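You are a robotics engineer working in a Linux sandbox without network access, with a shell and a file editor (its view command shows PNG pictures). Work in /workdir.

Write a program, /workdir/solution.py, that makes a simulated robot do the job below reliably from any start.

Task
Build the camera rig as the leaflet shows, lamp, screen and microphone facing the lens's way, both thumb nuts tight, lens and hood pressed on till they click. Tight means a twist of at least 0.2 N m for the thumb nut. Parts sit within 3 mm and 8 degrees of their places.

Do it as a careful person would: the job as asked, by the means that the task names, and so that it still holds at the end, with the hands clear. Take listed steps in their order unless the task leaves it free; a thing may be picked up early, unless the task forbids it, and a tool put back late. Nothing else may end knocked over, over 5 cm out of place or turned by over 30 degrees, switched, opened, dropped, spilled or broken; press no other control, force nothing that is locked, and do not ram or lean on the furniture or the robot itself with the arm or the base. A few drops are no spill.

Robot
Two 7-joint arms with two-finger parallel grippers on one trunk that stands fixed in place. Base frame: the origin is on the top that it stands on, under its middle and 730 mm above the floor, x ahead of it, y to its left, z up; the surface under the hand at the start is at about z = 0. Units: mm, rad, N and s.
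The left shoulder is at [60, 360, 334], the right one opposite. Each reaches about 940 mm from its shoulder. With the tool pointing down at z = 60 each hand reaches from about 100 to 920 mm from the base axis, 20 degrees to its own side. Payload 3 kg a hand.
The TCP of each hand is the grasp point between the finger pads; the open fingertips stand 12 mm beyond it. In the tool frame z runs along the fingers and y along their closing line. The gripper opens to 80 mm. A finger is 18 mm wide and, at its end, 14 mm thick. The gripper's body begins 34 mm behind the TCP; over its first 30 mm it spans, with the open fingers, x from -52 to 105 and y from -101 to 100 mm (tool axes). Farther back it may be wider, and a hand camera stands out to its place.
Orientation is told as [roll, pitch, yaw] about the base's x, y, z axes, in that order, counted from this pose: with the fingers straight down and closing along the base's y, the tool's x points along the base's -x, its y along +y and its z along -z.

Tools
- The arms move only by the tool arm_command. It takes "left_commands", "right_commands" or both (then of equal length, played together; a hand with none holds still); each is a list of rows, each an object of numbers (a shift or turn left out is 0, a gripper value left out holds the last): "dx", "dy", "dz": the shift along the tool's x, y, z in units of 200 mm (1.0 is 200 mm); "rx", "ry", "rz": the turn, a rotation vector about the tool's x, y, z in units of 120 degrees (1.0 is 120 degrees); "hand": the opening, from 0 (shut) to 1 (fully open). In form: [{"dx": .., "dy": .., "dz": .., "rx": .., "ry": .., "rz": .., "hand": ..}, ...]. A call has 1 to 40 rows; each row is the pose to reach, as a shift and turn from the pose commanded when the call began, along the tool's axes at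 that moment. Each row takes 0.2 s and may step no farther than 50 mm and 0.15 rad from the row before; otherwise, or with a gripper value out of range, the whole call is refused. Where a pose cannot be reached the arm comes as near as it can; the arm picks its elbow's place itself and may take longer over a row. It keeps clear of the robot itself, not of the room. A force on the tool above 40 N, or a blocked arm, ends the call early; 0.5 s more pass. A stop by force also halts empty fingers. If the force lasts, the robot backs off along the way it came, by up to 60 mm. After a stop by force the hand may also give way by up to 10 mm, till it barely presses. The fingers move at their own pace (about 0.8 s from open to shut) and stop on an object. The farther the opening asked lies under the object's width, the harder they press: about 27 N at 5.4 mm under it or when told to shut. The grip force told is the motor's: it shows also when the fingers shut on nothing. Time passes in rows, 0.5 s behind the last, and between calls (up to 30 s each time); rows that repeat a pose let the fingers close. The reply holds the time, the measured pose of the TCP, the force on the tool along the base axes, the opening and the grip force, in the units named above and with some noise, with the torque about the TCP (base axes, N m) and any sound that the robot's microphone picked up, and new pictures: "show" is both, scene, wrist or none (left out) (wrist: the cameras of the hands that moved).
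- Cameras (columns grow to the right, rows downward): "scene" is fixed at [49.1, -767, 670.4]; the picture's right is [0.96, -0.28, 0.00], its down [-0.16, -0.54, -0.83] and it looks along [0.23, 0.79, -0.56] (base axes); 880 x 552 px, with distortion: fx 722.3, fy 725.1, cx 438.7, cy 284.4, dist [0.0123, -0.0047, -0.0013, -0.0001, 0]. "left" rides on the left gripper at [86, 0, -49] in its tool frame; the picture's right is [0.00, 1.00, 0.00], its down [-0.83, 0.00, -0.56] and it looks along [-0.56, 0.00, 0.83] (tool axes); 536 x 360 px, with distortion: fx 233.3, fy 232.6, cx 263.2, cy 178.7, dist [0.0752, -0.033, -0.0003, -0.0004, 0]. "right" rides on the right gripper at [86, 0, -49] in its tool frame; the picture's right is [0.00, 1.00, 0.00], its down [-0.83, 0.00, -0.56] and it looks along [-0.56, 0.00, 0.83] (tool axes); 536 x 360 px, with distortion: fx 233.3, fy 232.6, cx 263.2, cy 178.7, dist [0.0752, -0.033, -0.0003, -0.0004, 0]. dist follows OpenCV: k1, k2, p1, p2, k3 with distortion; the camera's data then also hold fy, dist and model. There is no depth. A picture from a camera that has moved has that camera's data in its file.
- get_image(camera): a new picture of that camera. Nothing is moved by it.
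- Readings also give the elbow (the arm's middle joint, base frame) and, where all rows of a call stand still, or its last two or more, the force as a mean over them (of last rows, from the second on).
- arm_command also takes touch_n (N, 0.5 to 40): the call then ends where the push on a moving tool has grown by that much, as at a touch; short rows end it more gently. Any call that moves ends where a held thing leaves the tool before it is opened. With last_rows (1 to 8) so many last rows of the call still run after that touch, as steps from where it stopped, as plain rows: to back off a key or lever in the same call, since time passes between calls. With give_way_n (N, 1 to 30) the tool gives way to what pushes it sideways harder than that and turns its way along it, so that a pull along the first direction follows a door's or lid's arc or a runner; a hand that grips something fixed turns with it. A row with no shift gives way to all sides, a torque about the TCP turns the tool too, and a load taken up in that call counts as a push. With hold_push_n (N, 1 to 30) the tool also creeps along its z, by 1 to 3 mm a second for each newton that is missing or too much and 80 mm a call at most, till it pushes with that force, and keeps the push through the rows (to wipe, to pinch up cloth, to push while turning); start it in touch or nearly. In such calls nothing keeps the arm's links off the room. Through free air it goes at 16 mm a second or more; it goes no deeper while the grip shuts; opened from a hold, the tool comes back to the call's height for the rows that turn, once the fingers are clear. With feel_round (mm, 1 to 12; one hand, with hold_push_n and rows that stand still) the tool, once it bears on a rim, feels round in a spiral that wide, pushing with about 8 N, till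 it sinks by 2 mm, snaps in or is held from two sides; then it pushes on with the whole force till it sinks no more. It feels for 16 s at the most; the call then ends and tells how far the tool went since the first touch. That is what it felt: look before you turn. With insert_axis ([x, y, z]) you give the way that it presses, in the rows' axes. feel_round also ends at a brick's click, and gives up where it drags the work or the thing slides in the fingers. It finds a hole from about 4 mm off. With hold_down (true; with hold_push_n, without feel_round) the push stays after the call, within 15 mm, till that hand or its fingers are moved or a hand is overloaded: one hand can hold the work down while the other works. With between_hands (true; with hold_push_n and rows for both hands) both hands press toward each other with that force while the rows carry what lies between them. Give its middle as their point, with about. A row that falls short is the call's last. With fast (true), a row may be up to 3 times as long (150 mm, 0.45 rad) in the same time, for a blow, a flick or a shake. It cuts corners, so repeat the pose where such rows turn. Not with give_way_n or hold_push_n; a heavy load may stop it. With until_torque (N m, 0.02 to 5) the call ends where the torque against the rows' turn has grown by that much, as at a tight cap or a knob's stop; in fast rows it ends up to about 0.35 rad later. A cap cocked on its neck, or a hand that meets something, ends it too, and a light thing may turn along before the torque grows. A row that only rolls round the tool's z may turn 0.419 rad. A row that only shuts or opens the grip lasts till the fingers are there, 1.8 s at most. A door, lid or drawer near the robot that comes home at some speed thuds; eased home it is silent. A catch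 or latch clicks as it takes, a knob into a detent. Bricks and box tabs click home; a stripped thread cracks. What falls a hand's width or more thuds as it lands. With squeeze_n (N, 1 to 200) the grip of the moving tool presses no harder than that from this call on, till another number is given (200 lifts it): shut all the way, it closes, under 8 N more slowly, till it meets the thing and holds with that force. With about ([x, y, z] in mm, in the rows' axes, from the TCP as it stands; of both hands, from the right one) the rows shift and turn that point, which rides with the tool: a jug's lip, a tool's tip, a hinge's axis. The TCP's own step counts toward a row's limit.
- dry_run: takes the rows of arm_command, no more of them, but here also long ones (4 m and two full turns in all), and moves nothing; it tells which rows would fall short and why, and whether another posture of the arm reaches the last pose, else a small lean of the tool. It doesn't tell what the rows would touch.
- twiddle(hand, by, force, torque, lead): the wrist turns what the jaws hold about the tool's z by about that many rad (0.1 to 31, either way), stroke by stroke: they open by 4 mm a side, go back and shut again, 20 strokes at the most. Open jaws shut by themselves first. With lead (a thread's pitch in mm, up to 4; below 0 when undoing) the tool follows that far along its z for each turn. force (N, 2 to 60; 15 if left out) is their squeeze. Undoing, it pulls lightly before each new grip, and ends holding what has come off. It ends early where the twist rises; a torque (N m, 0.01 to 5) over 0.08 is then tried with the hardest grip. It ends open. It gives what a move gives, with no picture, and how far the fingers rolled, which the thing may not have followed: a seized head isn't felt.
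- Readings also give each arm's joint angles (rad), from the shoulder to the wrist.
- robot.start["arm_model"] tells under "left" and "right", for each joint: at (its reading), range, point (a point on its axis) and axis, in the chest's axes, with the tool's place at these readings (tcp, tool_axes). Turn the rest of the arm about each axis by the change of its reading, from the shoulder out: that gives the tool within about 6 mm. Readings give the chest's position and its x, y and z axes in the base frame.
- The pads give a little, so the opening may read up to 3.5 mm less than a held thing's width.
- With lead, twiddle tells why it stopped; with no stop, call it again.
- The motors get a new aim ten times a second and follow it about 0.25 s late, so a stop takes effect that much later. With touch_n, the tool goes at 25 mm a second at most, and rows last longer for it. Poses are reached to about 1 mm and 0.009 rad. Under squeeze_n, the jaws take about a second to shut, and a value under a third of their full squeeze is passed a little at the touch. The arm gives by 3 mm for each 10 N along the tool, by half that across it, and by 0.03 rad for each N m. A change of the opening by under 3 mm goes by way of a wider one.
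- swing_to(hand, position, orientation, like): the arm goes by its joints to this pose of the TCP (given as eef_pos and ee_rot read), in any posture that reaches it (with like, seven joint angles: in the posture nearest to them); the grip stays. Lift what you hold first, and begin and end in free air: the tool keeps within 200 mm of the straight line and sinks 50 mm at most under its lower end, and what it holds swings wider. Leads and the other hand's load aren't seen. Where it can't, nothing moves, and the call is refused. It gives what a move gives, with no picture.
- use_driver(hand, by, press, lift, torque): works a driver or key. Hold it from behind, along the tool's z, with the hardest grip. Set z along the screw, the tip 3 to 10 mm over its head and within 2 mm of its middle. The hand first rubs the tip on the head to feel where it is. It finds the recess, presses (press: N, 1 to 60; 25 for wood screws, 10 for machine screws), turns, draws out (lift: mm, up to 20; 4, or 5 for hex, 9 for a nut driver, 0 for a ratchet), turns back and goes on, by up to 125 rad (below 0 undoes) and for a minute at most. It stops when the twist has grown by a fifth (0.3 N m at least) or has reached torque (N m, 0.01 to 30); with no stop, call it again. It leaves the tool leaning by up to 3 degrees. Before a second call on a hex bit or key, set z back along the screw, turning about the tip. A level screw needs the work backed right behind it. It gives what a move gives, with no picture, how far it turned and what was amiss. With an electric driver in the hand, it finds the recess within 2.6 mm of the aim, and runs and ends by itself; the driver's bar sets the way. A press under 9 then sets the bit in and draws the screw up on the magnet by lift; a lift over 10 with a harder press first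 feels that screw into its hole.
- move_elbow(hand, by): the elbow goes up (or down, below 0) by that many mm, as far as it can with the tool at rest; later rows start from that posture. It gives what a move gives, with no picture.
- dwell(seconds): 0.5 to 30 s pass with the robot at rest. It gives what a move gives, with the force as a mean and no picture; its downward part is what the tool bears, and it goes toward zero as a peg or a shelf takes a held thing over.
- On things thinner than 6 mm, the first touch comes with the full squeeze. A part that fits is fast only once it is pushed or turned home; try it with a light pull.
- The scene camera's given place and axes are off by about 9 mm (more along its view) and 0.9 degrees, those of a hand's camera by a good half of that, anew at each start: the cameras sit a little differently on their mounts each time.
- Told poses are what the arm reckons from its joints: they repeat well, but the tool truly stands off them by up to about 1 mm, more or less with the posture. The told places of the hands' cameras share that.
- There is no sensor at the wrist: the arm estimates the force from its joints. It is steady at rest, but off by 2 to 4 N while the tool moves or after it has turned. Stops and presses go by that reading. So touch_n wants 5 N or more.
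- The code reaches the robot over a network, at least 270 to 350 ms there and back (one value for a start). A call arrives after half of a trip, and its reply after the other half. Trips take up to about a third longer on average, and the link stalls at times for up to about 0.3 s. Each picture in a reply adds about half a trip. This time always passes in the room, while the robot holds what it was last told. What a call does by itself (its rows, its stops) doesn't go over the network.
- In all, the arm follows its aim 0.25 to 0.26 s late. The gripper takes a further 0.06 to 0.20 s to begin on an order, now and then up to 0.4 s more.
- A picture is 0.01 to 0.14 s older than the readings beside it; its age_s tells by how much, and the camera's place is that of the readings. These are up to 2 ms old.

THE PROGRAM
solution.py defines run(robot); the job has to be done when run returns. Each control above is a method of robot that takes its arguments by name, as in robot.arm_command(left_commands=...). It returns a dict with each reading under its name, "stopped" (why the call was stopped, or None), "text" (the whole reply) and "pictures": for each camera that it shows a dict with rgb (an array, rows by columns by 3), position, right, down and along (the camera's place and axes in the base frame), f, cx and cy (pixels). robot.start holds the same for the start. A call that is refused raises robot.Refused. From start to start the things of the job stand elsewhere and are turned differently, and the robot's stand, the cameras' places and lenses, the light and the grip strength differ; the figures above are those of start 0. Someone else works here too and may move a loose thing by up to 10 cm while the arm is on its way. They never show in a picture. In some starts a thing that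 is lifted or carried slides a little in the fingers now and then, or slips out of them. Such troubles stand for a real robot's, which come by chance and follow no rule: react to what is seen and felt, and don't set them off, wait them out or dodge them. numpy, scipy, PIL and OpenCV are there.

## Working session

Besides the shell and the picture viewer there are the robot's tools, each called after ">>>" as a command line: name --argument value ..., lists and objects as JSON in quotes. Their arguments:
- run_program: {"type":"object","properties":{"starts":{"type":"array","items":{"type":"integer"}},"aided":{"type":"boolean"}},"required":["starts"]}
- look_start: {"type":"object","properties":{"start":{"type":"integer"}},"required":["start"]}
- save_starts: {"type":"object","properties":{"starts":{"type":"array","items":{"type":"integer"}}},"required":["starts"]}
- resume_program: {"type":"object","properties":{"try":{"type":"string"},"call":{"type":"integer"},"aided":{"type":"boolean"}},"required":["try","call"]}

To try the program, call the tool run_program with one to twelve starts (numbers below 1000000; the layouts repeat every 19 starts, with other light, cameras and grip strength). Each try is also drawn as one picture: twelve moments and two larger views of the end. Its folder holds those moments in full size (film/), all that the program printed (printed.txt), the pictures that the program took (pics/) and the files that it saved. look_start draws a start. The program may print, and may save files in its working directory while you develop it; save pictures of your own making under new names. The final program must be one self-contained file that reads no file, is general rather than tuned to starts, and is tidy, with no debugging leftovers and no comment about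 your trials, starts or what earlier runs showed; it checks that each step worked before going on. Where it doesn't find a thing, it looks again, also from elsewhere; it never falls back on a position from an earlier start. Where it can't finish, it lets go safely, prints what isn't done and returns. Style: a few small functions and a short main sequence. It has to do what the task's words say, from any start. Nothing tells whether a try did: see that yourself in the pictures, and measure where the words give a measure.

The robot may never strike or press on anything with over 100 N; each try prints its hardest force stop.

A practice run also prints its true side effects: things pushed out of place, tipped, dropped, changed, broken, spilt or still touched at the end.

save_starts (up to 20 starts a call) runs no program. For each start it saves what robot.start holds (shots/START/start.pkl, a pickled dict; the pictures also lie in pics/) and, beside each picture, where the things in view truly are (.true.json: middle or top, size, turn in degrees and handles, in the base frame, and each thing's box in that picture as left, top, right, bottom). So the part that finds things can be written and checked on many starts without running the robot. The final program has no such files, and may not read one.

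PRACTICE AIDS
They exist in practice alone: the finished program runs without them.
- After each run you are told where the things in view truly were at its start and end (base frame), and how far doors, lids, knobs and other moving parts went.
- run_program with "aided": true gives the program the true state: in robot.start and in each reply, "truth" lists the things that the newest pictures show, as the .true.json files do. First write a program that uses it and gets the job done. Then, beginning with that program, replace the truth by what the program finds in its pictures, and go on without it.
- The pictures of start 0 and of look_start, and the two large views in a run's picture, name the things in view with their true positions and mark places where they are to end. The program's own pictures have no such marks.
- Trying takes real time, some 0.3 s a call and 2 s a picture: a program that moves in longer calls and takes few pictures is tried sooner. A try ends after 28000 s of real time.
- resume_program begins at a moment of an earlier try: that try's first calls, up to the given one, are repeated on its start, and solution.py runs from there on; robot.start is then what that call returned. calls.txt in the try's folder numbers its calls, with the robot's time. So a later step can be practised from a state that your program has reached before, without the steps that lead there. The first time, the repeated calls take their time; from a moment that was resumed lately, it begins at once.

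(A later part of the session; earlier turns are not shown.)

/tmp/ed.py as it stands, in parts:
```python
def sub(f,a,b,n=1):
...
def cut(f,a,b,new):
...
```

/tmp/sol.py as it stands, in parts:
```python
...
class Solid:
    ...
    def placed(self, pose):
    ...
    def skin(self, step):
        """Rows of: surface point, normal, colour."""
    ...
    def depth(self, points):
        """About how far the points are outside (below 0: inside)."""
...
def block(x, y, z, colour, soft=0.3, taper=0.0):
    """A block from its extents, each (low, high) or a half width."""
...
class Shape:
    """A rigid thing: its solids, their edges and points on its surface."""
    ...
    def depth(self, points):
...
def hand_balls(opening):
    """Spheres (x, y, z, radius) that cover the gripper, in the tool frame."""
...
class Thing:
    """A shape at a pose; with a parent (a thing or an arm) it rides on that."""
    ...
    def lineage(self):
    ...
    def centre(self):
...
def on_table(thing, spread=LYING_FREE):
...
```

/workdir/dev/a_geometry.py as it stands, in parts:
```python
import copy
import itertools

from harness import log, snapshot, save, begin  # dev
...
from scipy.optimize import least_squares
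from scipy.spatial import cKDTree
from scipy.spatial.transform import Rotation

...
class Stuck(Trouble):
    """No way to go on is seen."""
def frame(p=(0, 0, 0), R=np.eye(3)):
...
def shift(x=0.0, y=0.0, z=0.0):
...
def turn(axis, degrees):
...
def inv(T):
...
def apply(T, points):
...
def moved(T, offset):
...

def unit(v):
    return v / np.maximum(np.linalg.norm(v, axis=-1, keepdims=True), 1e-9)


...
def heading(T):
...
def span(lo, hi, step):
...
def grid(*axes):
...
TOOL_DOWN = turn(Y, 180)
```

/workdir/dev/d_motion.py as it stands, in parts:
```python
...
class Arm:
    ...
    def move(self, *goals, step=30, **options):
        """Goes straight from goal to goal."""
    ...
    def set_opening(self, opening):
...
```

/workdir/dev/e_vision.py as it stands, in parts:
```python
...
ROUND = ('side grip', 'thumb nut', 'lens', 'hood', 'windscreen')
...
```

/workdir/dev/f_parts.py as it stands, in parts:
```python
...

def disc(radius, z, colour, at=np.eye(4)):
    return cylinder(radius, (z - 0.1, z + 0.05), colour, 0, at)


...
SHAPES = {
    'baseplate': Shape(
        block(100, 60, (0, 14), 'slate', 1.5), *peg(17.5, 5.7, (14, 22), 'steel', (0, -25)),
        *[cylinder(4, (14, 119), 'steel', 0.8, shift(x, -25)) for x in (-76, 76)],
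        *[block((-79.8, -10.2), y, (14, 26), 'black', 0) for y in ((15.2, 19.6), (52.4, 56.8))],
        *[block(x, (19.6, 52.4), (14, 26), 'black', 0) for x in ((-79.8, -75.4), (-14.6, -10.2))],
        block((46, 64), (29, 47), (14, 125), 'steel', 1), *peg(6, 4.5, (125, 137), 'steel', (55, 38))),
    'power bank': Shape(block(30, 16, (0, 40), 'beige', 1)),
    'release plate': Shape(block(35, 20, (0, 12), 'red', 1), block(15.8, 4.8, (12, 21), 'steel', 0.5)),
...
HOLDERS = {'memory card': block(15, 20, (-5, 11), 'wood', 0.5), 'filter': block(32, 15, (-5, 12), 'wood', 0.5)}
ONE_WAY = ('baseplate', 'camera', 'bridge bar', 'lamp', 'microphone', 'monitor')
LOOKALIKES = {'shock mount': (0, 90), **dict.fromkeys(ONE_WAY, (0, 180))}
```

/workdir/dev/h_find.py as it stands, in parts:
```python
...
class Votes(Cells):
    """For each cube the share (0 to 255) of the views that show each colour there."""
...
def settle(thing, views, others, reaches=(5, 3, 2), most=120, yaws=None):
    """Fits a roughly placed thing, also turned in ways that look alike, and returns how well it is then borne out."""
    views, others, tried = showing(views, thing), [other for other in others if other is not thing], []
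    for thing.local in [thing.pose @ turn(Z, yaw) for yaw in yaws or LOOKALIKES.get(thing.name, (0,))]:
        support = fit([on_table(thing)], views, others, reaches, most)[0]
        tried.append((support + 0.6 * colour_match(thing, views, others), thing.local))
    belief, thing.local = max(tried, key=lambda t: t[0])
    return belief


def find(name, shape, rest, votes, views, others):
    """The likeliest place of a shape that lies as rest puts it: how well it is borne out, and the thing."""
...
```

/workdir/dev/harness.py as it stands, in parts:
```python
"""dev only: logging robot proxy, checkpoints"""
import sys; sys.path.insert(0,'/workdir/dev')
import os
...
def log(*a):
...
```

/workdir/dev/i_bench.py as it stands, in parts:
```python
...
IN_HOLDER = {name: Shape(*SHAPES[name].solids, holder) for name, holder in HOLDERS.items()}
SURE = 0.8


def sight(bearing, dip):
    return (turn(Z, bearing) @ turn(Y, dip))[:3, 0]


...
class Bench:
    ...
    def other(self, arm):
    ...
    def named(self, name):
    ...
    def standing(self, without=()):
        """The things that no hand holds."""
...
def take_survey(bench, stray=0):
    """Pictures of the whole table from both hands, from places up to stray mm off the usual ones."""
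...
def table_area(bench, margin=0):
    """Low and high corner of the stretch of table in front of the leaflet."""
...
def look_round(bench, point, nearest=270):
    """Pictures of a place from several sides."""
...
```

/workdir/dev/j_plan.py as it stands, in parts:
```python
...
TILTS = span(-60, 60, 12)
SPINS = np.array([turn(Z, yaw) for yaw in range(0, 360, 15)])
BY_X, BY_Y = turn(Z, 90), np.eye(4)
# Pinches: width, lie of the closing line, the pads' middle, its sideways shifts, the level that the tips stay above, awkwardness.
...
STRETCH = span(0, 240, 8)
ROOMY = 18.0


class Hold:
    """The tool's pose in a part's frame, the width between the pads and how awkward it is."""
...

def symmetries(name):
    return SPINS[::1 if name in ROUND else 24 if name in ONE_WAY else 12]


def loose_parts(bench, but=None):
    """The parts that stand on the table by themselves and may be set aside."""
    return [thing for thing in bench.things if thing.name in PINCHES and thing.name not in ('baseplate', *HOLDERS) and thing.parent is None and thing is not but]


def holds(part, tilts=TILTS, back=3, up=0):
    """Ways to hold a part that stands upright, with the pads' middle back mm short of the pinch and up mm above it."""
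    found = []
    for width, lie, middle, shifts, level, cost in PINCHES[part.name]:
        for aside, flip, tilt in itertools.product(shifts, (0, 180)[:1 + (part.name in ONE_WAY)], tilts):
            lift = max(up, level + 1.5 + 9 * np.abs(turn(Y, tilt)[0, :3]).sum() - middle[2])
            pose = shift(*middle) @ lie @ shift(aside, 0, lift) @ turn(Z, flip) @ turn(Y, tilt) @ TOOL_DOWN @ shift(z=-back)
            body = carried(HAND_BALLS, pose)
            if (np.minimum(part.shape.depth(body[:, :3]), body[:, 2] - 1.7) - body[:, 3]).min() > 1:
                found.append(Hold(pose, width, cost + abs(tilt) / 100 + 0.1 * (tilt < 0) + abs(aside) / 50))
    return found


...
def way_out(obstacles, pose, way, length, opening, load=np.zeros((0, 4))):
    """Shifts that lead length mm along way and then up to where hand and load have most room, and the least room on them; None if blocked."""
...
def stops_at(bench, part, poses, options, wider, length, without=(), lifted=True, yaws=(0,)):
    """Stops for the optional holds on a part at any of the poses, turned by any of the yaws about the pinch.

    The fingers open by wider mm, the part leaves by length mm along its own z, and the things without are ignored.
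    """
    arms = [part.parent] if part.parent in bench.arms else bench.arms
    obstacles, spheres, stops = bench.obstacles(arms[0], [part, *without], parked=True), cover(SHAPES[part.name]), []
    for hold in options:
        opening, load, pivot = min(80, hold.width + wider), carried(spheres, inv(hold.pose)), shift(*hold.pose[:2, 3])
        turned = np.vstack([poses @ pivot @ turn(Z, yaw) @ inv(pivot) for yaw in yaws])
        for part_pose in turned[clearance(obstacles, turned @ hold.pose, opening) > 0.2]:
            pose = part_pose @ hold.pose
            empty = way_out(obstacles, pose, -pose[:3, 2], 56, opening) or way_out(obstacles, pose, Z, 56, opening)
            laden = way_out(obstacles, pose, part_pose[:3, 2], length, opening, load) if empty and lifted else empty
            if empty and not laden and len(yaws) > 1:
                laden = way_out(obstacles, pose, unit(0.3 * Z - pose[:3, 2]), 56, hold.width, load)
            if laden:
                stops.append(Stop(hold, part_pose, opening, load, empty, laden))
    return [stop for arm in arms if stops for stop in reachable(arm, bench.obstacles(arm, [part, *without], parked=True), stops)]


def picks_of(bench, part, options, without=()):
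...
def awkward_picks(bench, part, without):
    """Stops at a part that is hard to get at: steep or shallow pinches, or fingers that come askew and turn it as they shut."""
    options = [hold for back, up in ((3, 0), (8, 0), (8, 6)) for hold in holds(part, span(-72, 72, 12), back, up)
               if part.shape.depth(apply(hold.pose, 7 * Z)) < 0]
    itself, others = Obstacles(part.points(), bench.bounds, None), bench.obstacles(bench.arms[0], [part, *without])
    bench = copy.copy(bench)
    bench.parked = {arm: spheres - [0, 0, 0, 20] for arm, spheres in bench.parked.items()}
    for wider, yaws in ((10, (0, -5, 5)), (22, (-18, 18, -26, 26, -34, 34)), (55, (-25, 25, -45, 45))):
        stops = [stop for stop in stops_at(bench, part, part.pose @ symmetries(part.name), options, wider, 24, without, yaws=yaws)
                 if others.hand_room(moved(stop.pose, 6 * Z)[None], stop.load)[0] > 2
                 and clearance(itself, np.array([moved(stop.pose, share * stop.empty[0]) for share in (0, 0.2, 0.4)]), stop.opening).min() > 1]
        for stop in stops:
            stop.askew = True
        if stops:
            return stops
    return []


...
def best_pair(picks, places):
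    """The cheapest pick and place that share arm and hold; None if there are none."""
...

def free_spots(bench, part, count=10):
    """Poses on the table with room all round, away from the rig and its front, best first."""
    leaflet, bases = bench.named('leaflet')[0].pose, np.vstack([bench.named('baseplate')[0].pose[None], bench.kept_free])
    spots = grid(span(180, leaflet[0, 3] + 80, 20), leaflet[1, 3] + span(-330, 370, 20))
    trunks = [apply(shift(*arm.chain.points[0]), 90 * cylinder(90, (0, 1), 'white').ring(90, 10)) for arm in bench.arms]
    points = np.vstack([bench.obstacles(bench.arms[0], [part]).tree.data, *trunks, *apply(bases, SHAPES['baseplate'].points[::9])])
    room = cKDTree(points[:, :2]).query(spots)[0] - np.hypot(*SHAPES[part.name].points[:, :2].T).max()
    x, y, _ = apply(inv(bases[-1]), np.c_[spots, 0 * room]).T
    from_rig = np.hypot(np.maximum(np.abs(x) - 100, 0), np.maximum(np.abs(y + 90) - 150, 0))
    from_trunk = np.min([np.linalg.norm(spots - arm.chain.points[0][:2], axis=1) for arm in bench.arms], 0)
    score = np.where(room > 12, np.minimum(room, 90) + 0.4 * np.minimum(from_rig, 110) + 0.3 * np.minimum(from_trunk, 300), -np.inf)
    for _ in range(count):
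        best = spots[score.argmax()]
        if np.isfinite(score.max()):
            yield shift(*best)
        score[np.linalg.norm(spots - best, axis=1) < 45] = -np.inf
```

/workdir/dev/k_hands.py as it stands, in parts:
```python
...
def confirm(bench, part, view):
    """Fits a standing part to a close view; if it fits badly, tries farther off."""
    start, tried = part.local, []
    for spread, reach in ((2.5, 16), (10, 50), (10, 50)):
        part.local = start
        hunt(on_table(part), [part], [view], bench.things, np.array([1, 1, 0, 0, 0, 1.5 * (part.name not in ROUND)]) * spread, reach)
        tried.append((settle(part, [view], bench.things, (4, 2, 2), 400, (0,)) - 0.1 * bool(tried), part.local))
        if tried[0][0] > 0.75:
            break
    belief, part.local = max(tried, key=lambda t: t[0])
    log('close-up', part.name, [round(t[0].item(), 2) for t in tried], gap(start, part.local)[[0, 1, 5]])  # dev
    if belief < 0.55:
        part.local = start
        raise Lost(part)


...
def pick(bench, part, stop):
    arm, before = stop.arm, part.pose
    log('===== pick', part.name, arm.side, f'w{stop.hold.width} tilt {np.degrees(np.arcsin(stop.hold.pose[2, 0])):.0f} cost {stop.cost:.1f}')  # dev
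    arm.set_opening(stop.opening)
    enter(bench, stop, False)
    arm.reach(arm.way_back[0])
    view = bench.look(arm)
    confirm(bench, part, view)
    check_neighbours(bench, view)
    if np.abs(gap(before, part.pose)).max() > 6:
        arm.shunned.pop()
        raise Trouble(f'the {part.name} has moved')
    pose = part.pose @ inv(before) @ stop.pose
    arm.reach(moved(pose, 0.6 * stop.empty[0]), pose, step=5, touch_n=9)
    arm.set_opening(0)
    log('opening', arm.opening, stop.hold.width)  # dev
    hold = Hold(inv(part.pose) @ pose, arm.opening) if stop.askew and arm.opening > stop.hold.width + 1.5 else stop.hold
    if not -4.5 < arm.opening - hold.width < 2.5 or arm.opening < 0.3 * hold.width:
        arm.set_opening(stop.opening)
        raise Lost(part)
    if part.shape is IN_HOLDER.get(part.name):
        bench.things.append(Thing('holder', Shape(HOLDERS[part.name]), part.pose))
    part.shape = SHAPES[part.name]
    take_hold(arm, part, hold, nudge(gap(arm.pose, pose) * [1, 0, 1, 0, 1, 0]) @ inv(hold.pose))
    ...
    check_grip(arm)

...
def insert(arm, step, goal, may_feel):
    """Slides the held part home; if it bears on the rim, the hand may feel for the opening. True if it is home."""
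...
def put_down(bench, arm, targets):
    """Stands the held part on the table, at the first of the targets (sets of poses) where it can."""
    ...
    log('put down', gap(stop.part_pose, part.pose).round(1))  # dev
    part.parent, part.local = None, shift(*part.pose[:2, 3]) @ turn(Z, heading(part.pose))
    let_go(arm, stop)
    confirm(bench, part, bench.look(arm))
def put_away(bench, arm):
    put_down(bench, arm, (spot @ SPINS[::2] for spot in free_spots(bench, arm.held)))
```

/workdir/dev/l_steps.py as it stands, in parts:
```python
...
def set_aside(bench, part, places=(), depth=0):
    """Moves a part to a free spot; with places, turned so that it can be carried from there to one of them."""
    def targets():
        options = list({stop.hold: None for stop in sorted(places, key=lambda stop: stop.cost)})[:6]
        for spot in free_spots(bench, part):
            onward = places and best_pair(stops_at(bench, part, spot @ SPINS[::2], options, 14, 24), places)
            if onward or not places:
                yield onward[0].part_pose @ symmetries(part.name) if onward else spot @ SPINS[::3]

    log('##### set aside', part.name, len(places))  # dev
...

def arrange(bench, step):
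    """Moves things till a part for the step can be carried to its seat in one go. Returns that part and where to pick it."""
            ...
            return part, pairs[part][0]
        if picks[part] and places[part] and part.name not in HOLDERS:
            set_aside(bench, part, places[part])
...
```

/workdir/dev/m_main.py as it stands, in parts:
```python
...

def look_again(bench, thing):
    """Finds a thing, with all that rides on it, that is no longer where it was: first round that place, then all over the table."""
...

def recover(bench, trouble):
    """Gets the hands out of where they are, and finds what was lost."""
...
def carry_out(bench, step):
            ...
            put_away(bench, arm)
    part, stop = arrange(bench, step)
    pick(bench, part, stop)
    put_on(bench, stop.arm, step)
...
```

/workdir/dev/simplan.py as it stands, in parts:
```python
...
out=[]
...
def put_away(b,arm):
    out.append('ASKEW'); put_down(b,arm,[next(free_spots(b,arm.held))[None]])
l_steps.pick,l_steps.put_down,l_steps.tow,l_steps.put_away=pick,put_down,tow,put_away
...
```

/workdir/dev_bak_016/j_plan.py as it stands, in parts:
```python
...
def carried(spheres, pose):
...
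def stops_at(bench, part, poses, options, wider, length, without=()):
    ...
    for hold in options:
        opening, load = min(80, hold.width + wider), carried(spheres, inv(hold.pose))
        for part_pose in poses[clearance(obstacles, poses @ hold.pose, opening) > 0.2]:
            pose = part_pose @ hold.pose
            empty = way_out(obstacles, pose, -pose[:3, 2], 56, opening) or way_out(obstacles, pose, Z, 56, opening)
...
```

View /workdir/v/a.png

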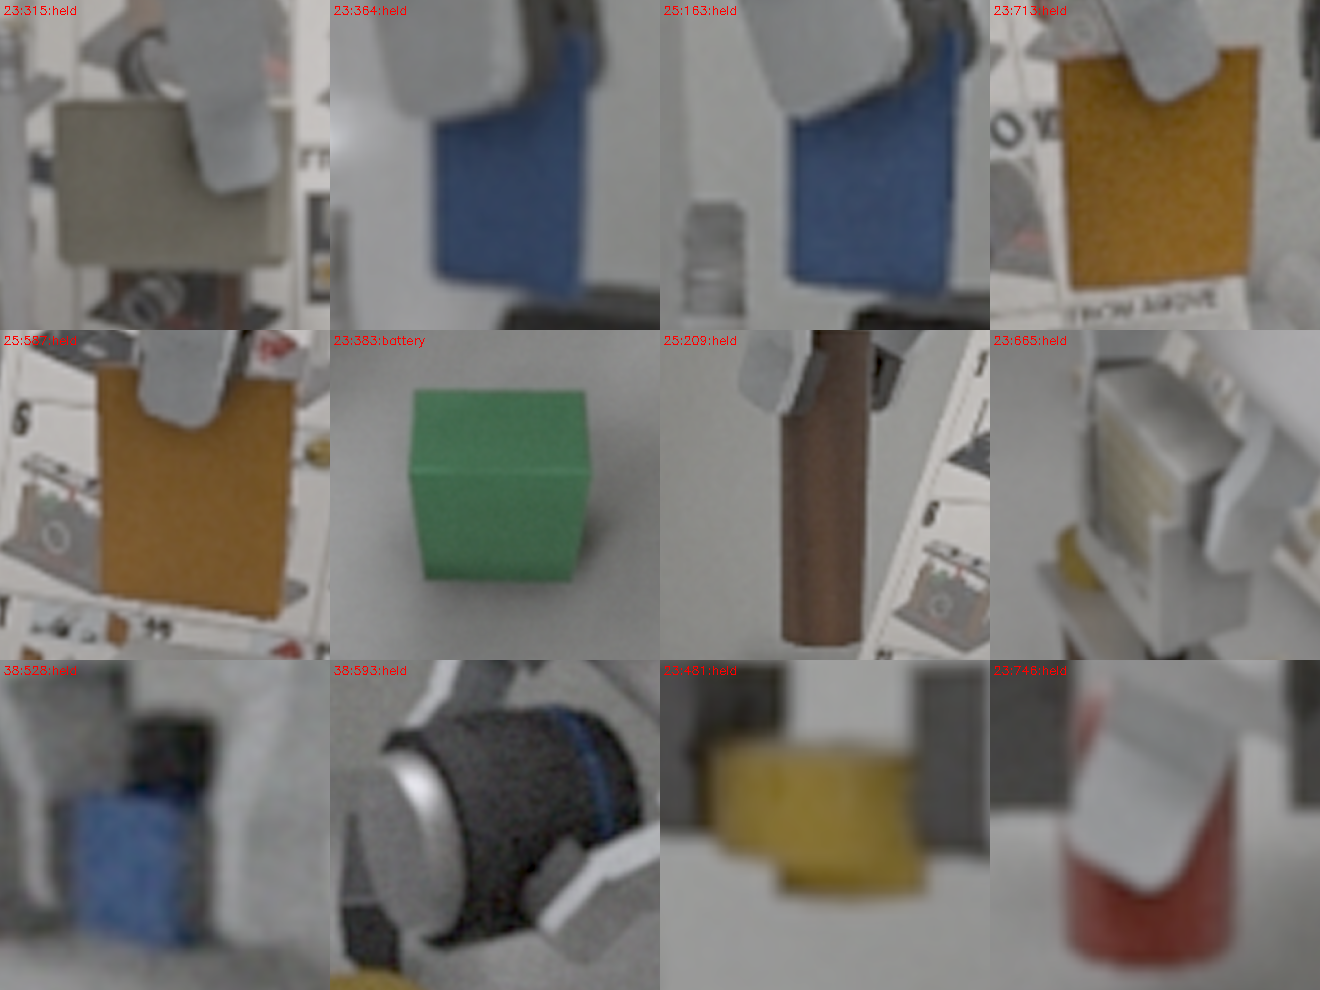

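```bash
cd /workdir; mkdir -p dev_bak_025b; cp dev/*.py dev_bak_025b/; cat > /tmp/e1.py <<'E'
import sys; sys.path.insert(0,'/tmp')
from ed import *
# ---- parts
sub('f_parts.py',"def disc(",'''def chamfered(x, y, height, cut, colour):
    return block(x, y, (cut, height), colour, 0.7), block(x, y, (-cut, 0), colour, 0, cut).placed(turn(X, 180))


def disc(''')
sub('f_parts.py',"Shape(block(30, 16, (0, 40), 'beige', 1))","Shape(*chamfered(30, 16, 40, 2.5, 'beige'))")
sub('f_parts.py',"LOOKALIKES = {'shock mount': (0, 90), **dict.fromkeys(ONE_WAY, (0, 180))}\n",'''LOOKALIKES = {'shock mount': (0, 90), **dict.fromkeys(ONE_WAY, (0, 180))}
SPINS = np.array([turn(Z, yaw) for yaw in range(0, 360, 15)])


def symmetries(name):
    return SPINS[::1 if name in ROUND else 24 if name in ONE_WAY else 12]


def lie_alike(name, pose, other):
    return ((pose @ symmetries(name))[:, 2, :3] @ other[2, :3]).max() > 0.98


def rests(name):
    """The poses in which a part can rest on the table over the origin, upright first."""
    points, found = SHAPES[name].points, [np.eye(4)]
    for axis in (X, Y):
        poses = np.array([turn(axis, angle) for angle in range(360)]) @ shift(*-points.mean(0))
        heights = -(poses[:, 2, :3] @ points.T).min(1) - poses[:, 2, 3]
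        for k in np.flatnonzero(heights == ndimage.minimum_filter1d(heights, 19, mode='wrap')):
            if not any(lie_alike(name, poses[k], rest) for rest in found):
                found.append(moved(poses[k], heights[k] * Z))
    return found


def has_fallen(name, pose):
    return pose[2, 2] < 0.98 and apply(pose, SHAPES[name].points)[:, 2].min() < 20


def rest_of(part):
    return next((rest for rest in rests(part.name) if has_fallen(part.name, part.pose) and lie_alike(part.name, part.pose, rest)), np.eye(4))
''')
sub('j_plan.py',"SPINS = np.array([turn(Z, yaw) for yaw in range(0, 360, 15)])\n","")
sub('j_plan.py','''def symmetries(name):
    return SPINS[::1 if name in ROUND else 24 if name in ONE_WAY else 12]


''','')
sub('a_geometry.py',"def unit(v):",'''def swivelled(T, point, degrees):
    """Turned about the vertical through a point."""
    return moved(turn(Z, degrees) @ moved(T, -point), point)


def unit(v):''')
sub('h_find.py',"""    for thing.local in [thing.pose @ turn(Z, yaw) for yaw in yaws or LOOKALIKES.get(thing.name, (0,))]:
""","""    pivot, lookalikes = (thing.centre, (0, 180)) if thing.pose[2, 2] < 0.98 else (thing.pose[:3, 3], LOOKALIKES.get(thing.name, (0,)))
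    for thing.local in [swivelled(thing.pose, pivot, yaw) for yaw in yaws or lookalikes]:
""")
sub('i_bench.py',"SURE = 0.8\n",'''SURE = 0.8


def in_holder(part):
    return part.shape is IN_HOLDER.get(part.name)
''')
# ---- plan
sub('j_plan.py',"thing.name not in ('baseplate', *HOLDERS) and thing.parent is None and thing is not but]","thing.name != 'baseplate'\n            and thing.parent is None and not in_holder(thing) and thing is not but]")
sub('j_plan.py','''def holds(part, tilts=TILTS, back=3, up=0):
    """Ways to hold a part that stands upright, with the pads' middle back mm short of the pinch and up mm above it."""
    found = []
''','''def pad_contact(points, facing):
    """For a part's surface in the tool frame: where both pads would bear, how far apart, and on how many points; None if they get no hold."""
    x, y, z = points.T
    under, swept = (np.abs(x) < 9) & (z > -8) & (z < 11.8), (np.abs(x) < 11) & (z < 13)
    sides = [points[under & (side * facing > 0.97) & (side * y > np.max(side * y, where=under, initial=-1e3) - 0.5)] for side in (1, -1)]
    if min(map(len, sides)):
        a, b = (side.mean(0) for side in sides)
        if a[1] - b[1] < 72 and np.linalg.norm((a - b)[::2]) < 3 and np.abs(y[swept] - (a[1] + b[1]) / 2).max() < (a[1] - b[1]) / 2 + 5:
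            return (a + b) / 2, a[1] - b[1], min(map(len, sides))


def fallen_holds(name, rest, then):
    """Ways to hold a part that lies as rest puts it, with which it can also be set down as then puts it: the firmest for each slant."""
    shape, found = SHAPES[name], []
    size = np.abs(apply(rest, shape.points)).max(0)
    for yaw, tilt in grid((0, 90, 180, 270), span(-72, 72, 12)):
        slant, offers = turn(Z, yaw) @ turn(Y, tilt) @ TOOL_DOWN, []
        under = lambda pose: (carried(hand_balls(50), pose) @ [0, 0, 1, -1]).min()
        for along, up in grid(span(-size[:2].max(), size[:2].max(), 4), np.arange(0.4, size[2], 4)):
            pose = inv(rest) @ moved(slant, along * turn(Z, yaw)[:3, 0] + (up - under(slant)) * Z)
            points = apply(inv(pose), shape.points)
            contact = under(then @ pose) > 0.3 and pad_contact(points, shape.skin[:, 3:6] @ pose[:3, 1])
            if contact:
                middle, width, count = contact
                lever = np.linalg.norm((middle - points.mean(0))[::2])
                offers.append(Hold(pose @ shift(y=middle[1]), width, lever / 30 + 2 / count ** 0.5 + (tilt / 80) ** 2 + ((then @ pose)[2, 2] + 1)))
        found += [hold for hold in sorted(offers, key=lambda hold: hold.cost)[:12] if palm_is_clear(shape, hold.pose)][:1]
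    return found


def palm_is_clear(shape, pose):
    body = carried(HAND_BALLS, pose)
    return (shape.depth(body[:, :3]) - body[:, 3]).min() > 1


def next_rest(part):
    """The first of the fewest turns that stand a fallen part upright: the rest that it leads to."""
    upright, *others = rests(part.name)
    ways = [[rest_of(part)]]
    for way in ways:
        if fallen_holds(part.name, way[-1], upright):
            return (way + [upright])[1]
        fresh = [rest for rest in others if not any(np.allclose(rest, known[-1]) for known in ways)]
        ways += [way + [rest] for rest in fresh if fallen_holds(part.name, way[-1], rest)]
    raise Stuck(f'the {part.name} lies so that it cannot be stood up')


def holds(part, tilts=TILTS, back=3, up=0):
    """Ways to hold a part; if it stands upright, with the pads' middle back mm short of the pinch and up mm above it."""
    if has_fallen(part.name, part.pose):
        return fallen_holds(part.name, rest_of(part), rest_of(part))
    found = []
''')
sub('j_plan.py',"""            body = carried(HAND_BALLS, pose)
            if (np.minimum(part.shape.depth(body[:, :3]), body[:, 2] - 1.7) - body[:, 3]).min() > 1:
""","""            if palm_is_clear(part.shape, pose) and (carried(HAND_BALLS, pose) @ [0, 0, 1, -1]).min() > 2.7:
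""")
sub('j_plan.py',"the part leaves by length mm along its own z, and","the part leaves by length mm along its own z (upwards if it has fallen), and")
sub('j_plan.py',"""        opening, load, pivot = min(80, hold.width + wider), carried(spheres, inv(hold.pose)), shift(*hold.pose[:2, 3])
        turned = np.vstack([poses @ pivot @ turn(Z, yaw) @ inv(pivot) for yaw in yaws])
""","""        opening, load = min(80, hold.width + wider), carried(spheres, inv(hold.pose))
        turned = np.vstack([swivelled(poses, (poses @ hold.pose)[:, :3, 3], yaw) for yaw in yaws])
""")
sub('j_plan.py',"way_out(obstacles, pose, part_pose[:3, 2], length, opening, load) if","way_out(obstacles, pose, Z if fallen else part_pose[:3, 2], length, opening, load) if")
sub('j_plan.py',"    for hold in options:\n        opening, load =","    fallen = has_fallen(part.name, poses[0])\n    for hold in options:\n        opening, load =")
sub('j_plan.py','''    bench.parked = {arm: spheres - [0, 0, 0, 20] for arm, spheres in bench.parked.items()}
''','''    bench.parked = {arm: spheres - [0, 0, 0, 20] for arm, spheres in bench.parked.items()}
    bench.bounds = bench.bounds - np.outer((0, 4, 4), (0, 0, 0, 1))
''')
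sub('j_plan.py','''def free_spots(bench, part, count=10):
    """Poses on the table with room all round, away from the rig and its front, best first."""''','''def free_spots(bench, part, rest, count=10):
    """Spots on the table with room all round, away from the rig and its front, best first: for each the part's rest turned every way."""''')
sub('j_plan.py',"np.hypot(*SHAPES[part.name].points[:, :2].T).max()","np.hypot(*apply(rest, SHAPES[part.name].points)[:, :2].T).max()")
sub('j_plan.py',"            yield shift(*best)\n","            yield shift(*best) @ SPINS[::2] @ rest\n")
# ---- hands
sub('k_hands.py',"np.array([1, 1, 0, 0, 0, 1.5 * (part.name not in ROUND)]) * spread, reach)","on_table(part, (1, 1, 0, 0, 0, 1.5)).spread * spread, reach)")
sub('k_hands.py',"""step=5, touch_n=9)
    arm.set_opening(0)
    log('opening'""","""step=5, touch_n=9)
    if part.points()[:, 2].max() < 6:
        arm.move(moved(pose, -4 * Z), step=1, touch_n=5)
    arm.set_opening(0)
    log('opening'""")
sub('k_hands.py',"    if part.shape is IN_HOLDER.get(part.name):","    if in_holder(part):")
sub('k_hands.py',"    part.parent, part.local = None, shift(*part.pose[:2, 3]) @ turn(Z, heading(part.pose))\n    let_go","    part.parent, part.local = None, stop.part_pose\n    let_go")
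sub('k_hands.py',"(spot @ SPINS[::2] for spot in free_spots(bench, arm.held))","(poses for rest in rests(arm.held.name) for poses in free_spots(bench, arm.held, rest))")
# ---- steps
sub('l_steps.py',"""        for spot in free_spots(bench, part):
            onward = places and best_pair(stops_at(bench, part, spot @ SPINS[::2], options, 14, 24), places)
            if onward or not places:
                yield onward[0].part_pose @ symmetries(part.name) if onward else spot @ SPINS[::3]
""","""        for poses in free_spots(bench, part, rest_of(part)):
            onward = places and best_pair(stops_at(bench, part, poses, options, 14, 24), places)
            if onward or not places:
                yield onward[0].part_pose @ symmetries(part.name) if onward else poses
""")
sub('l_steps.py','def arrange(bench, step):','''def turn_over(bench, part):
    """Brings a fallen part a quarter turn nearer to standing, or else to where that can be done."""
    rest = next_rest(part)
    options = fallen_holds(part.name, rest_of(part), rest)
    places = stops_at(bench, part, np.vstack(list(free_spots(bench, part, rest, 5))), options, 14, 24)
    pair = best_pair(picks_of(bench, part, options), places)
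    log('##### turn over', part.name, part.pose[2, :3], rest[2, :3], len(options), len(places), bool(pair))  # dev
    if pair is None:
        return set_aside(bench, part, places)
    pick(bench, part, pair[0])
    put_down(bench, pair[0].arm, [pair[1].part_pose[None]])


def stand_up(bench):
    """Stands all parts upright that have fallen over."""
    for _ in range(10):
        fallen = [part for part in loose_parts(bench) if has_fallen(part.name, part.pose)]
        if not fallen:
            return
        turn_over(bench, fallen[0])
    raise Stuck(f'the {fallen[0].name} does not get upright')


def arrange(bench, step):''')
sub('l_steps.py',"places[part] and part.name not in HOLDERS:","places[part] and not in_holder(part):")
sub('m_main.py',"    part, stop = arrange(bench, step)\n","    stand_up(bench)\n    part, stop = arrange(bench, step)\n")
cut('m_main.py','def look_again','def recover','''def find_lost(bench, thing, views, area):
    """The likeliest pose in an area of a thing with all that rides on it, and how well that is borne out. A bare part may lie any way up."""
    group = [other for other in bench.things if thing in other.lineage()]
    shape = Shape(*[solid.placed(inv(thing.pose) @ other.pose) for other in group for solid in other.shape.solids])
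    others, is_bare = [other for other in bench.standing() if other not in group], thing in loose_parts(bench)
    votes = Votes(views, others, *area)
    finds = [find(thing.name, shape, rest, votes, views, others) for rest in (rests(thing.name) if is_bare else [shift(z=-shape.points[:, 2].min())])]
    for holder in bench.named('holder') * (is_bare and thing.name in HOLDERS):
        slotted = Thing(thing.name, shape, holder.pose)
        finds.append((settle(slotted, views, others), slotted))
    log('finds', *[f'{b:.2f}@{t.centre[:2].round()}' for b, t in finds if t])  # dev
    return max(((belief - 0.04 * (found.pose[2, 2] < 0.98), found.pose) for belief, found in finds if found), key=lambda f: f[0], default=(0, None))


def look_again(bench, thing):
    """Finds a thing that is no longer where it was: first round that place, then all over the table."""
    place, radius = thing.centre * [1, 1, 0], thing.shape.radius
    for stray in (None, 0, 70):
        views = look_round(bench, place, 240 + radius) if stray is None else take_survey(bench, stray)
        belief, pose = find_lost(bench, thing, views, (place[:2] - 170 - radius, place[:2] + 170 + radius) if stray is None else table_area(bench))
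        log('look again', thing.name, belief, pose is not None and pose[:3, 3], pose is not None and pose[2, :3])  # dev
        if belief > 0.7:
            thing.local = pose
            return
    raise Stuck(f'the {thing.name} is nowhere to be seen')


''')
sub('simplan.py',"put_down(b,arm,[next(free_spots(b,arm.held))[None]])","put_down(b,arm,[next(free_spots(b,arm.held,np.eye(4)))])")
E
python3 /tmp/e1.py; cat > /tmp/r1.py <<'E'
import sys; sys.path.insert(0,'/workdir/dev')
from m_main import *
import time
for name in list(SHAPES)[1:]:
    R=rests(name); t0=time.time(); s=''
    for r in R[1:]:
        part=Thing(name,SHAPES[name],r)
        try:
            n=next_rest(part); H=fallen_holds(name,r,n); h=min(H,key=lambda h:h.cost)
            s+=f'\n    up{r[2,:3].round(2)} -> {n[2,:3].round(2)} n{len(H)} w{h.width:.1f} cost{h.cost:.2f} tilt {np.degrees(np.arccos(-(r@h.pose)[2,2])):.0f}/{np.degrees(np.arccos(-(n@h.pose)[2,2])):.0f} tcp{h.pose[:3,3].round(1)}'
        except Stuck: s+=f'\n    up{r[2,:3].round(2)} STUCK'
    print(name,f'{time.time()-t0:.1f}s',s.replace('-0. ','0 ').replace('. ',' ').replace('  ',' '),flush=True)
E
python3 /tmp/r1.py
```

```text
power bank 10.2s 
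  up[0 1 0.] -> [0 0 1.] n6 w60.0 cost1.17 tilt 36/54 tcp[0  9.5 20.5]
  up[ 0 0 -1.] -> [0 1 0.] n6 w60.0 cost1.00 tilt 36/54 tcp[0  2 14.5]
  up[-1 0 0.] -> [0 0 1.] n7 w32.0 cost1.03 tilt 60/30 tcp[-0.9 0 20.5]
release plate 18.8s 
  up[0 1 0.] -> [0 0 1.] n5 w70.0 cost1.19 tilt 60/30 tcp[0  2.9 15.3]
  up[ 0  0.5 -0.87] -> [0 1 0.] n11 w70.0 cost0.67 tilt 24/36 tcp[0  0.1 7.3]
  up[ 0 0 -1.] -> [0 1 0.] n5 w70.0 cost1.26 tilt 36/54 tcp[0  3.9 -4.5]
  up[-1 0 0.] -> [0 0 1.] n5 w40.0 cost1.23 tilt 60/30 tcp[ 0.1 0 15.5]
camera 108.1s 
  up[0 1 0.] -> [-1 0 0.] n12 w64.3 cost2.03 tilt 24/66 tcp[-31.2  0.3 32.2]
  up[ 0 0 -1.] -> [ 0 -1 -0.] n9 w48.6 cost2.59 tilt 24/66 tcp[ 0 -37.6 24 ]
  up[ 0 -1 -0.] -> [0 0 1.] n6 w48.7 cost2.40 tilt 24/66 tcp[ 0 -39.3 32.9]
  up[-1 0 0.] -> [0 0 1.] n4 w53.0 cost1.51 tilt 60/30 tcp[-15.6 -3.5 42.8]
  up[ 1 0 -0.] -> [0 0 1.] n4 w53.0 cost1.49 tilt 60/30 tcp[15.6 -3.5 42.8]
memory card 2.9s 
  up[0 1 0.] -> [0 0 1.] n3 w2.2 cost1.17 tilt 36/54 tcp[0 13.5 17.8]
  up[ 0 0 -1.] -> [0 1 0.] n3 w2.2 cost1.11 tilt 36/54 tcp[0 5.1 6.5]
  up[-1 0 0.] -> [0 0 1.] n1 w24.0 cost3.22 tilt 24/66 tcp[-13.2 0  32 ]
battery 4.9s 
  up[0 1 0.] -> [0 0 1.] n5 w18.0 cost1.22 tilt 36/54 tcp[0 10.5 22.9]
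  up[ 0 0 -1.] -> [0 1 0.] n5 w18.0 cost1.07 tilt 36/54 tcp[0  3.8 16.5]
  up[-1 0 0.] -> [0 0 1.] n4 w30.0 cost1.34 tilt 24/66 tcp[-5.3 0 30.5]
side grip 7.2s 
  up[0 1 0.] -> [0 0 1.] n9 w27.5 cost1.20 tilt 48/42 tcp[-0.1 4.4 47.3]
  up[ 0 0 -1.] -> [0 1 0.] n6 w27.5 cost1.24 tilt 48/42 tcp[-0.1 2 42.4]
bridge bar 66.8s 
  up[0 1 0.] -> [0 0 1.] n2 w68.5 cost1.99 tilt 60/30 tcp[ 4.2 4.9 27.2]
  up[ 0  0.68 -0.73] -> [0 1 0.] n2 w68.5 cost1.76 tilt 36/11 tcp[ 4.2 16.1 20 ]
  up[ 0 0 -1.] STUCK
  up[ 0  -0.68 -0.73] -> [ 0 -1 -0.] n2 w68.5 cost1.76 tilt 36/11 tcp[ 4.3 -16.1 20 ]
  up[ 0 -1 -0.] -> [0 0 1.] n2 w68.5 cost1.99 tilt 60/30 tcp[ 4.3 -4.9 27.2]
thumb nut 1.6s 
  up[0 1 0.] -> [0 0 1.] n2 w26.5 cost1.59 tilt 60/30 tcp[0  9.4 17.7]
  up[ 0 0 -1.] -> [0 1 0.] n1 w27.0 cost2.83 tilt 60/30 tcp[0  5.8 -8.9]
lens 7.9s 
  up[0 1 0.] -> [0 0 1.] n7 w47.8 cost1.07 tilt 36/54 tcp[0  1.5 31.2]
  up[ 0 0 -1.] -> [0 1 0.] n6 w47.8 cost1.16 tilt 60/30 tcp[ 0  1.9 29.3]
hood 5.7s 
  up[0 1 0.] -> [0 0 1.] n4 w53.4 cost1.22 tilt 36/54 tcp[ 0  2.7 19.5]
  up[ 0 0 -1.] -> [0 1 0.] n4 w53.4 cost1.27 tilt 24/66 tcp[0  3.8 7.7]
shock mount 3.6s 
  up[0 1 0.] -> [0 0 1.] n3 w20.0 cost1.29 tilt 36/54 tcp[0 13.5 19.2]
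  up[ 0 0 -1.] -> [0 1 0.] n3 w20.0 cost1.14 tilt 36/54 tcp[0  5.1 8.5]
  up[-1 0 0.] -> [0 0 1.] n3 w24.0 cost1.38 tilt 36/54 tcp[-15.5 0  19.2]
lamp 20.3s 
  up[0 1 0.] -> [0 0 1.] n6 w56.0 cost1.21 tilt 24/66 tcp[0 -3 33.2]
  up[ 0 0 -1.] -> [0 1 0.] n6 w56.0 cost1.02 tilt 36/54 tcp[0  0.9 22.5]
  up[ 0 -1 -0.] -> [0 0 1.] n6 w56.0 cost1.18 tilt 36/54 tcp[ 0 -14.5 25.2]
  up[-1 0 0.] -> [0 0 1.] n7 w22.1 cost1.21 tilt 60/30 tcp[ 1.1 0 32.9]
  up[ 1 0 -0.] -> [0 0 1.] n7 w22.1 cost1.21 tilt 60/30 tcp[-1.1 0 32.9]
microphone 32.0s 
  up[0  0.44 0.9 ] -> [0 0 1.] n16 w18.8 cost0.66 tilt 12/14 tcp[0 -3.6 26 ]
  up[0 1 0.] -> [0 0 1.] n7 w18.8 cost1.23 tilt 36/54 tcp[0 -1.5 30.4]
  up[ 0 0 -1.] -> [0 1 0.] n9 w17.2 cost1.23 tilt 36/54 tcp[0 -0.1 9.5]
  up[ 0 -1 -0.] -> [0 0 1.] n7 w18.8 cost1.20 tilt 36/54 tcp[0 -2.5 26.6]
  up[-1  0  0.03] -> [0 0 1.] n1 w17.6 cost3.01 tilt 60/28 tcp[-21.6  0  21.7]
  up[1  0  0.03] -> [0 0 1.] n1 w17.6 cost3.01 tilt 60/28 tcp[21.6 0 21.7]
filter 8.7s 
  up[0 1 0.] -> [0 0 1.] n4 w50.0 cost1.95 tilt 24/66 tcp[0 12.8 30.9]
  up[-1 0 0.] -> [0 0 1.] n8 w3.0 cost1.04 tilt 24/66 tcp[-1.3 0 30.9]
  up[0 0 -1.] -> [0 1 0.] n3 w50.0 cost2.05 tilt 60/30 tcp[0 13.5 35.1]
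windscreen 4.5s 
  up[0 1 0.] -> [0 0 1.] n4 w29.2 cost1.32 tilt 60/30 tcp[0  8.2 20.4]
  up[ 0 0 -1.] -> [0 1 0.] n4 w29.2 cost1.10 tilt 36/54 tcp[0  3.7 13.5]
monitor 51.7s 
  up[0 1 0.] -> [-1 0 0.] n8 w62.0 cost1.03 tilt 48/42 tcp[-2  4.2 31 ]
  up[ 0 0 -1.] -> [-1 0 0.] n7 w20.1 cost1.20 tilt 12/78 tcp[-2 0 28.3]
  up[ 0 -1 -0.] -> [-1 0 0.] n8 w62.0 cost1.01 tilt 48/42 tcp[-2 -4.2 31 ]
  up[-1 0 0.] -> [0 0 1.] n7 w20.1 cost1.26 tilt 72/18 tcp[ 1.5 0 35.6]
  up[ 1 0 -0.] -> [0 0 1.] n7 w20.1 cost1.26 tilt 72/18 tcp[-1.5 0 35.6]
```

```bash
cd /workdir; cat > /tmp/e2.py <<'E'
import sys; sys.path.insert(0,'/tmp')
from ed import *
sub('a_geometry.py',"import itertools\n","import functools\nimport itertools\n")
sub('f_parts.py',"def rests(name):","@functools.lru_cache\ndef rests(name):")
cut('f_parts.py',"def rest_of(part):",None,'''def rest_of(part):
    """The number of the rest that a part is in."""
    return next((k for k, rest in enumerate(rests(part.name)) if has_fallen(part.name, part.pose) and lie_alike(part.name, part.pose, rest)), 0)
''')
cut('j_plan.py',"def pad_contact(","def holds(",'''def pad_contact(points, facing, rim):
    """For a part's surface in the tool frame: where the pads, less a rim, would bear, how far apart, and on how many points; None if they get no hold."""
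    x, y, z = points.T
    beyond = np.maximum(np.abs(x) - 9, z - 12)
    pad = (beyond < 1.5) & (z > -8)
    sides = [points[pad & (beyond < -rim) & (side * facing > 0.97) & (side * y > np.max(side * y, where=pad, initial=-1e3) - 0.5)] for side in (1, -1)]
    if min(map(len, sides)):
        a, b = (side.mean(0) for side in sides)
        if a[1] - b[1] < 72 and np.linalg.norm((a - b)[::2]) < 3 and np.abs(y[beyond < 2] - (a[1] + b[1]) / 2).max() < (a[1] - b[1]) / 2 + 5:
            return (a + b) / 2, a[1] - b[1], min(map(len, sides))


def palm_is_clear(shape, pose):
    body = carried(HAND_BALLS, pose)
    return (shape.depth(body[:, :3]) - body[:, 3]).min() > 1


@functools.lru_cache
def fallen_holds(name, now, then):
    """Ways to hold a part in one rest with which it can be set down in another (both by number): the firmest for each slant."""
    shape, rest, goal, found = SHAPES[name], rests(name)[now], rests(name)[then], []
    middle, height = shape.points.mean(0), apply(rest, shape.points)[:, 2].max()
    along, up = grid(span(-42, 42, 3), np.arange(0.4, height, 3)).T
    for yaw, tilt in grid((0, 90, 180, 270), span(-72, 72, 12 if now == then else 6)):
        slant = turn(Z, yaw) @ turn(Y, tilt) @ TOOL_DOWN
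        lowest = lambda pose: (carried(hand_balls(50), frame(R=pose[:3, :3])) @ [0, 0, 1, -1]).min()
        poses = inv(rest) @ moved(np.tile(slant, (len(up), 1, 1)), np.outer(along, turn(Z, yaw)[:3, 0]) + np.outer(up - lowest(slant), Z))
        poses, offers = poses[(goal @ poses)[:, 2, 3] + lowest(goal @ poses[0]) > 0.3], []
        for pose in sorted(poses, key=lambda pose: np.linalg.norm(pose[:3, 3] - middle))[:60]:
            contact = pad_contact(apply(inv(pose), shape.points), shape.skin[:, 3:6] @ pose[:3, 1], 1.5 * (height > THIN))
            if contact and len(offers) < 20:
                spot, width, count = contact
                lever = np.linalg.norm((spot - apply(inv(pose), middle))[::2])
                offers.append(Hold(pose @ shift(y=spot[1]), width, lever / 30 + 2 / count ** 0.5 + (tilt / 80) ** 2 + (goal @ pose)[2, 2] + 1))
        found += [hold for hold in sorted(offers, key=lambda hold: hold.cost) if palm_is_clear(shape, hold.pose)][:1]
    return found


def next_rest(part):
    """The rest that a fallen part is best turned to on its way to standing upright."""
    count = len(rests(part.name))
    effort = [[min((1 + hold.cost ** 2 for hold in fallen_holds(part.name, now, then)), default=0) if now not in (0, then) else 0
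               for now in range(count)] for then in range(count)]
    following = shortest_path(np.array(effort, float), indices=0, return_predecessors=True)[1][rest_of(part)]
    if following < 0:
        raise Stuck(f'the {part.name} lies so that it cannot be stood up')
    return following


''')
sub('j_plan.py',"ROOMY = 18.0\n","ROOMY = 18.0\nTHIN = 6.0\n")
sub('a_geometry.py',"from scipy.spatial import cKDTree\n","from scipy.sparse.csgraph import shortest_path\nfrom scipy.spatial import cKDTree\n")
sub('j_plan.py',"for each the part's rest turned every way.\"\"\"\n","for each the part in a rest, turned every way.\"\"\"\n    rest = rests(part.name)[number]\n")
sub('j_plan.py',"def free_spots(bench, part, rest, count=10):","def free_spots(bench, part, number, count=10):")
sub('k_hands.py',"part.points()[:, 2].max() < 6:","part.points()[:, 2].max() < THIN:")
sub('k_hands.py',"for rest in rests(arm.held.name) for poses","for rest in range(len(rests(arm.held.name))) for poses")
sub('l_steps.py',"part.pose[2, :3], rest[2, :3], len(options)","rest_of(part), rest, len(options)")
sub('simplan.py',"free_spots(b,arm.held,np.eye(4))","free_spots(b,arm.held,0)")
E
python3 /tmp/e2.py; cat > /tmp/r1.py <<'E'
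import sys; sys.path.insert(0,'/workdir/dev')
from harness import *
from m_main import *
for name in list(SHAPES)[1:]:
    if sys.argv[1:] and not any(name.startswith(a) for a in sys.argv[1:]): continue
    R=rests(name); t0=time.time(); s=''
    for k,r in list(enumerate(R))[1:]:
        part=Thing(name,SHAPES[name],r)
        try:
            n=next_rest(part); H=fallen_holds(name,k,n); h=min(H,key=lambda h:h.cost)
            s+=f'\n    {k} up{r[2,:3].round(1)} -> {n} n{len(H)} w{h.width:.1f} c{h.cost:.2f} t{np.degrees(np.arccos(-(r@h.pose)[2,2])):.0f}/{np.degrees(np.arccos(-(R[n]@h.pose)[2,2])):.0f} tcp{h.pose[:3,3].round()}'
        except Stuck: s+=f'\n    {k} up{r[2,:3].round(2)} STUCK'
    print(name,f'{time.time()-t0:.1f}s',s.replace('-0. ','0 ').replace('. ',' ').replace('  ',' ').replace('.]',']'),flush=True)
E
python3 /tmp/r1.py
```

```text
power bank 2.3s 
  1 up[0 1 0] -> 0 n12 w60.0 c1.17 t30/60 tcp[0 1 25]
  2 up[ 0 0 -1] -> 3 n16 w32.0 c1.02 t30/60 tcp[ 0 0 17]
  3 up[-1 0 0] -> 0 n15 w32.0 c1.10 t60/30 tcp[-2 0 19]
release plate 3.8s 
  1 up[0 1 0] -> 0 n9 w70.0 c1.41 t36/54 tcp[0 6 17]
  2 up[ 0  0.5 -0.9] -> 1 n22 w70.0 c0.68 t30/30 tcp[0 0 7]
  3 up[ 0 0 -1] -> 4 n15 w40.0 c1.07 t48/42 tcp[-3 0 7]
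  4 up[-1 0 0] -> 0 n11 w40.0 c1.34 t36/54 tcp[ 0 0 17]
camera 10.4s 
  1 up[0 1 0] -> 4 n4 w64.3 c2.11 t24/66 tcp[-33 -1 32]
  2 up[ 0 0 -1] -> 4 n7 w53.0 c1.46 t6/84 tcp[ 0 -4 29]
  3 up[ 0 -1 -0] -> 5 n6 w64.3 c2.10 t30/60 tcp[33 -3 32]
  4 up[-1 0 0] -> 0 n8 w53.0 c1.36 t54/36 tcp[-8 -4 46]
  5 up[ 1 0 -0] -> 0 n8 w53.0 c1.34 t54/36 tcp[ 8 -4 46]
memory card 0.9s 
  1 up[0 1 0] -> 0 n8 w2.2 c1.16 t30/60 tcp[ 0 2 25]
  2 up[ 0 0 -1] -> 1 n8 w2.2 c1.16 t60/30 tcp[0 3 9]
  3 up[-1 0 0] -> 0 n3 w24.0 c1.88 t30/60 tcp[-13  0 28]
battery 1.5s 
  1 up[0 1 0] -> 0 n12 w18.0 c1.09 t30/60 tcp[0 2 24]
  2 up[ 0 0 -1] -> 1 n11 w18.0 c1.11 t36/54 tcp[0 3 16]
  3 up[-1 0 0] -> 0 n9 w30.0 c1.15 t30/60 tcp[-5 0 24]
side grip 1.0s 
  1 up[0 1 0] -> 0 n16 w27.5 c1.20 t48/42 tcp[0 3 50]
  2 up[ 0 0 -1] -> 1 n12 w27.5 c1.21 t42/48 tcp[0 3 45]
bridge bar 5.6s 
  1 up[0 1 0] -> 0 n5 w68.5 c2.05 t54/36 tcp[ 4 1 27]
  2 up[ 0  0.68 -0.73] STUCK
  3 up[ 0 0 -1] STUCK
  4 up[ 0  -0.68 -0.73] STUCK
  5 up[ 0 -1 -0] -> 0 n5 w68.5 c2.05 t54/36 tcp[ 4 -1 27]
thumb nut 0.4s 
  1 up[0 1 0] -> 0 n3 w26.6 c1.74 t60/30 tcp[0 9 17]
  2 up[ 0 0 -1] -> 1 n1 w26.3 c2.19 t30/60 tcp[0 12 -0]
lens 0.9s 
  1 up[0 1 0] -> 0 n15 w47.8 c1.12 t36/54 tcp[ 0 1 29]
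  2 up[ 0 0 -1] -> 1 n11 w47.8 c1.13 t54/36 tcp[ 0 3 27]
hood 0.5s 
  1 up[0 1 0] -> 0 n8 w53.4 c1.22 t36/54 tcp[ 0 2 18]
  2 up[ 0 0 -1] -> 1 n8 w53.4 c1.22 t30/60 tcp[0 0 8]
shock mount 1.2s 
  1 up[0 1 0] -> 0 n8 w20.0 c1.28 t30/60 tcp[0 2 25]
  2 up[ 0 0 -1] -> 1 n8 w20.0 c1.19 t60/30 tcp[0 3 11]
  3 up[-1 0 0] -> 0 n8 w24.0 c1.32 t30/60 tcp[-4 0 25]
lamp 5.5s 
  1 up[0 1 0] -> 0 n15 w56.0 c1.02 t30/60 tcp[0 -3 25]
  2 up[ 0 0 -1] -> 3 n12 w56.0 c1.03 t36/54 tcp[ 0 -6 23]
  3 up[ 0 -1 -0] -> 0 n15 w56.0 c0.98 t30/60 tcp[0 -3 25]
  4 up[-1 0 0] -> 0 n17 w22.0 c1.19 t66/24 tcp[-2 0 28]
  5 up[ 1 0 -0] -> 0 n17 w22.0 c1.19 t66/24 tcp[ 2 0 28]
microphone 9.7s 
  1 up[0 0.4 0.9] -> 0 n31 w17.2 c0.66 t18/8 tcp[0 -4 13]
  2 up[0 1 0] -> 0 n11 w18.8 c1.20 t42/48 tcp[0 -3 27]
  3 up[ 0 0 -1] -> 2 n18 w18.8 c1.27 t48/42 tcp[0 -1 21]
  4 up[ 0 -1 -0] -> 0 n13 w18.8 c1.21 t36/54 tcp[0 -6 27]
  5 up[-1 0 0] -> 4 n13 w34.9 c1.08 t30/60 tcp[-5 -7 18]
  6 up[1 0 0] -> 4 n12 w35.0 c1.15 t48/42 tcp[ 5 -7 18]
filter 1.3s 
  1 up[0 1 0] -> 0 n10 w50.0 c1.81 t24/66 tcp[0 13 32]
  2 up[-1 0 0] -> 0 n17 w3.0 c1.11 t30/60 tcp[-4 0 29]
  3 up[0 0 -1] -> 2 n17 w3.0 c1.14 t36/54 tcp[-3 0 23]
windscreen 0.6s 
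  1 up[0 1 0] -> 0 n9 w29.1 c1.37 t30/60 tcp[0 3 26]
  2 up[ 0 0 -1] -> 1 n8 w29.2 c1.13 t36/54 tcp[ 0 3 13]
monitor 7.0s 
  1 up[0 1 0] -> 5 n16 w62.0 c1.08 t48/42 tcp[0 4 31]
  2 up[ 0 0 -1] -> 5 n11 w20.1 c1.21 t18/72 tcp[0 0 27]
  3 up[ 0 -1 -0] -> 5 n16 w62.0 c1.07 t48/42 tcp[0 -4 31]
  4 up[-1 0 0] -> 0 n13 w20.1 c1.26 t72/18 tcp[-1 0 35]
  5 up[ 1 0 -0] -> 0 n13 w20.1 c1.26 t72/18 tcp[ 1 0 35]
```

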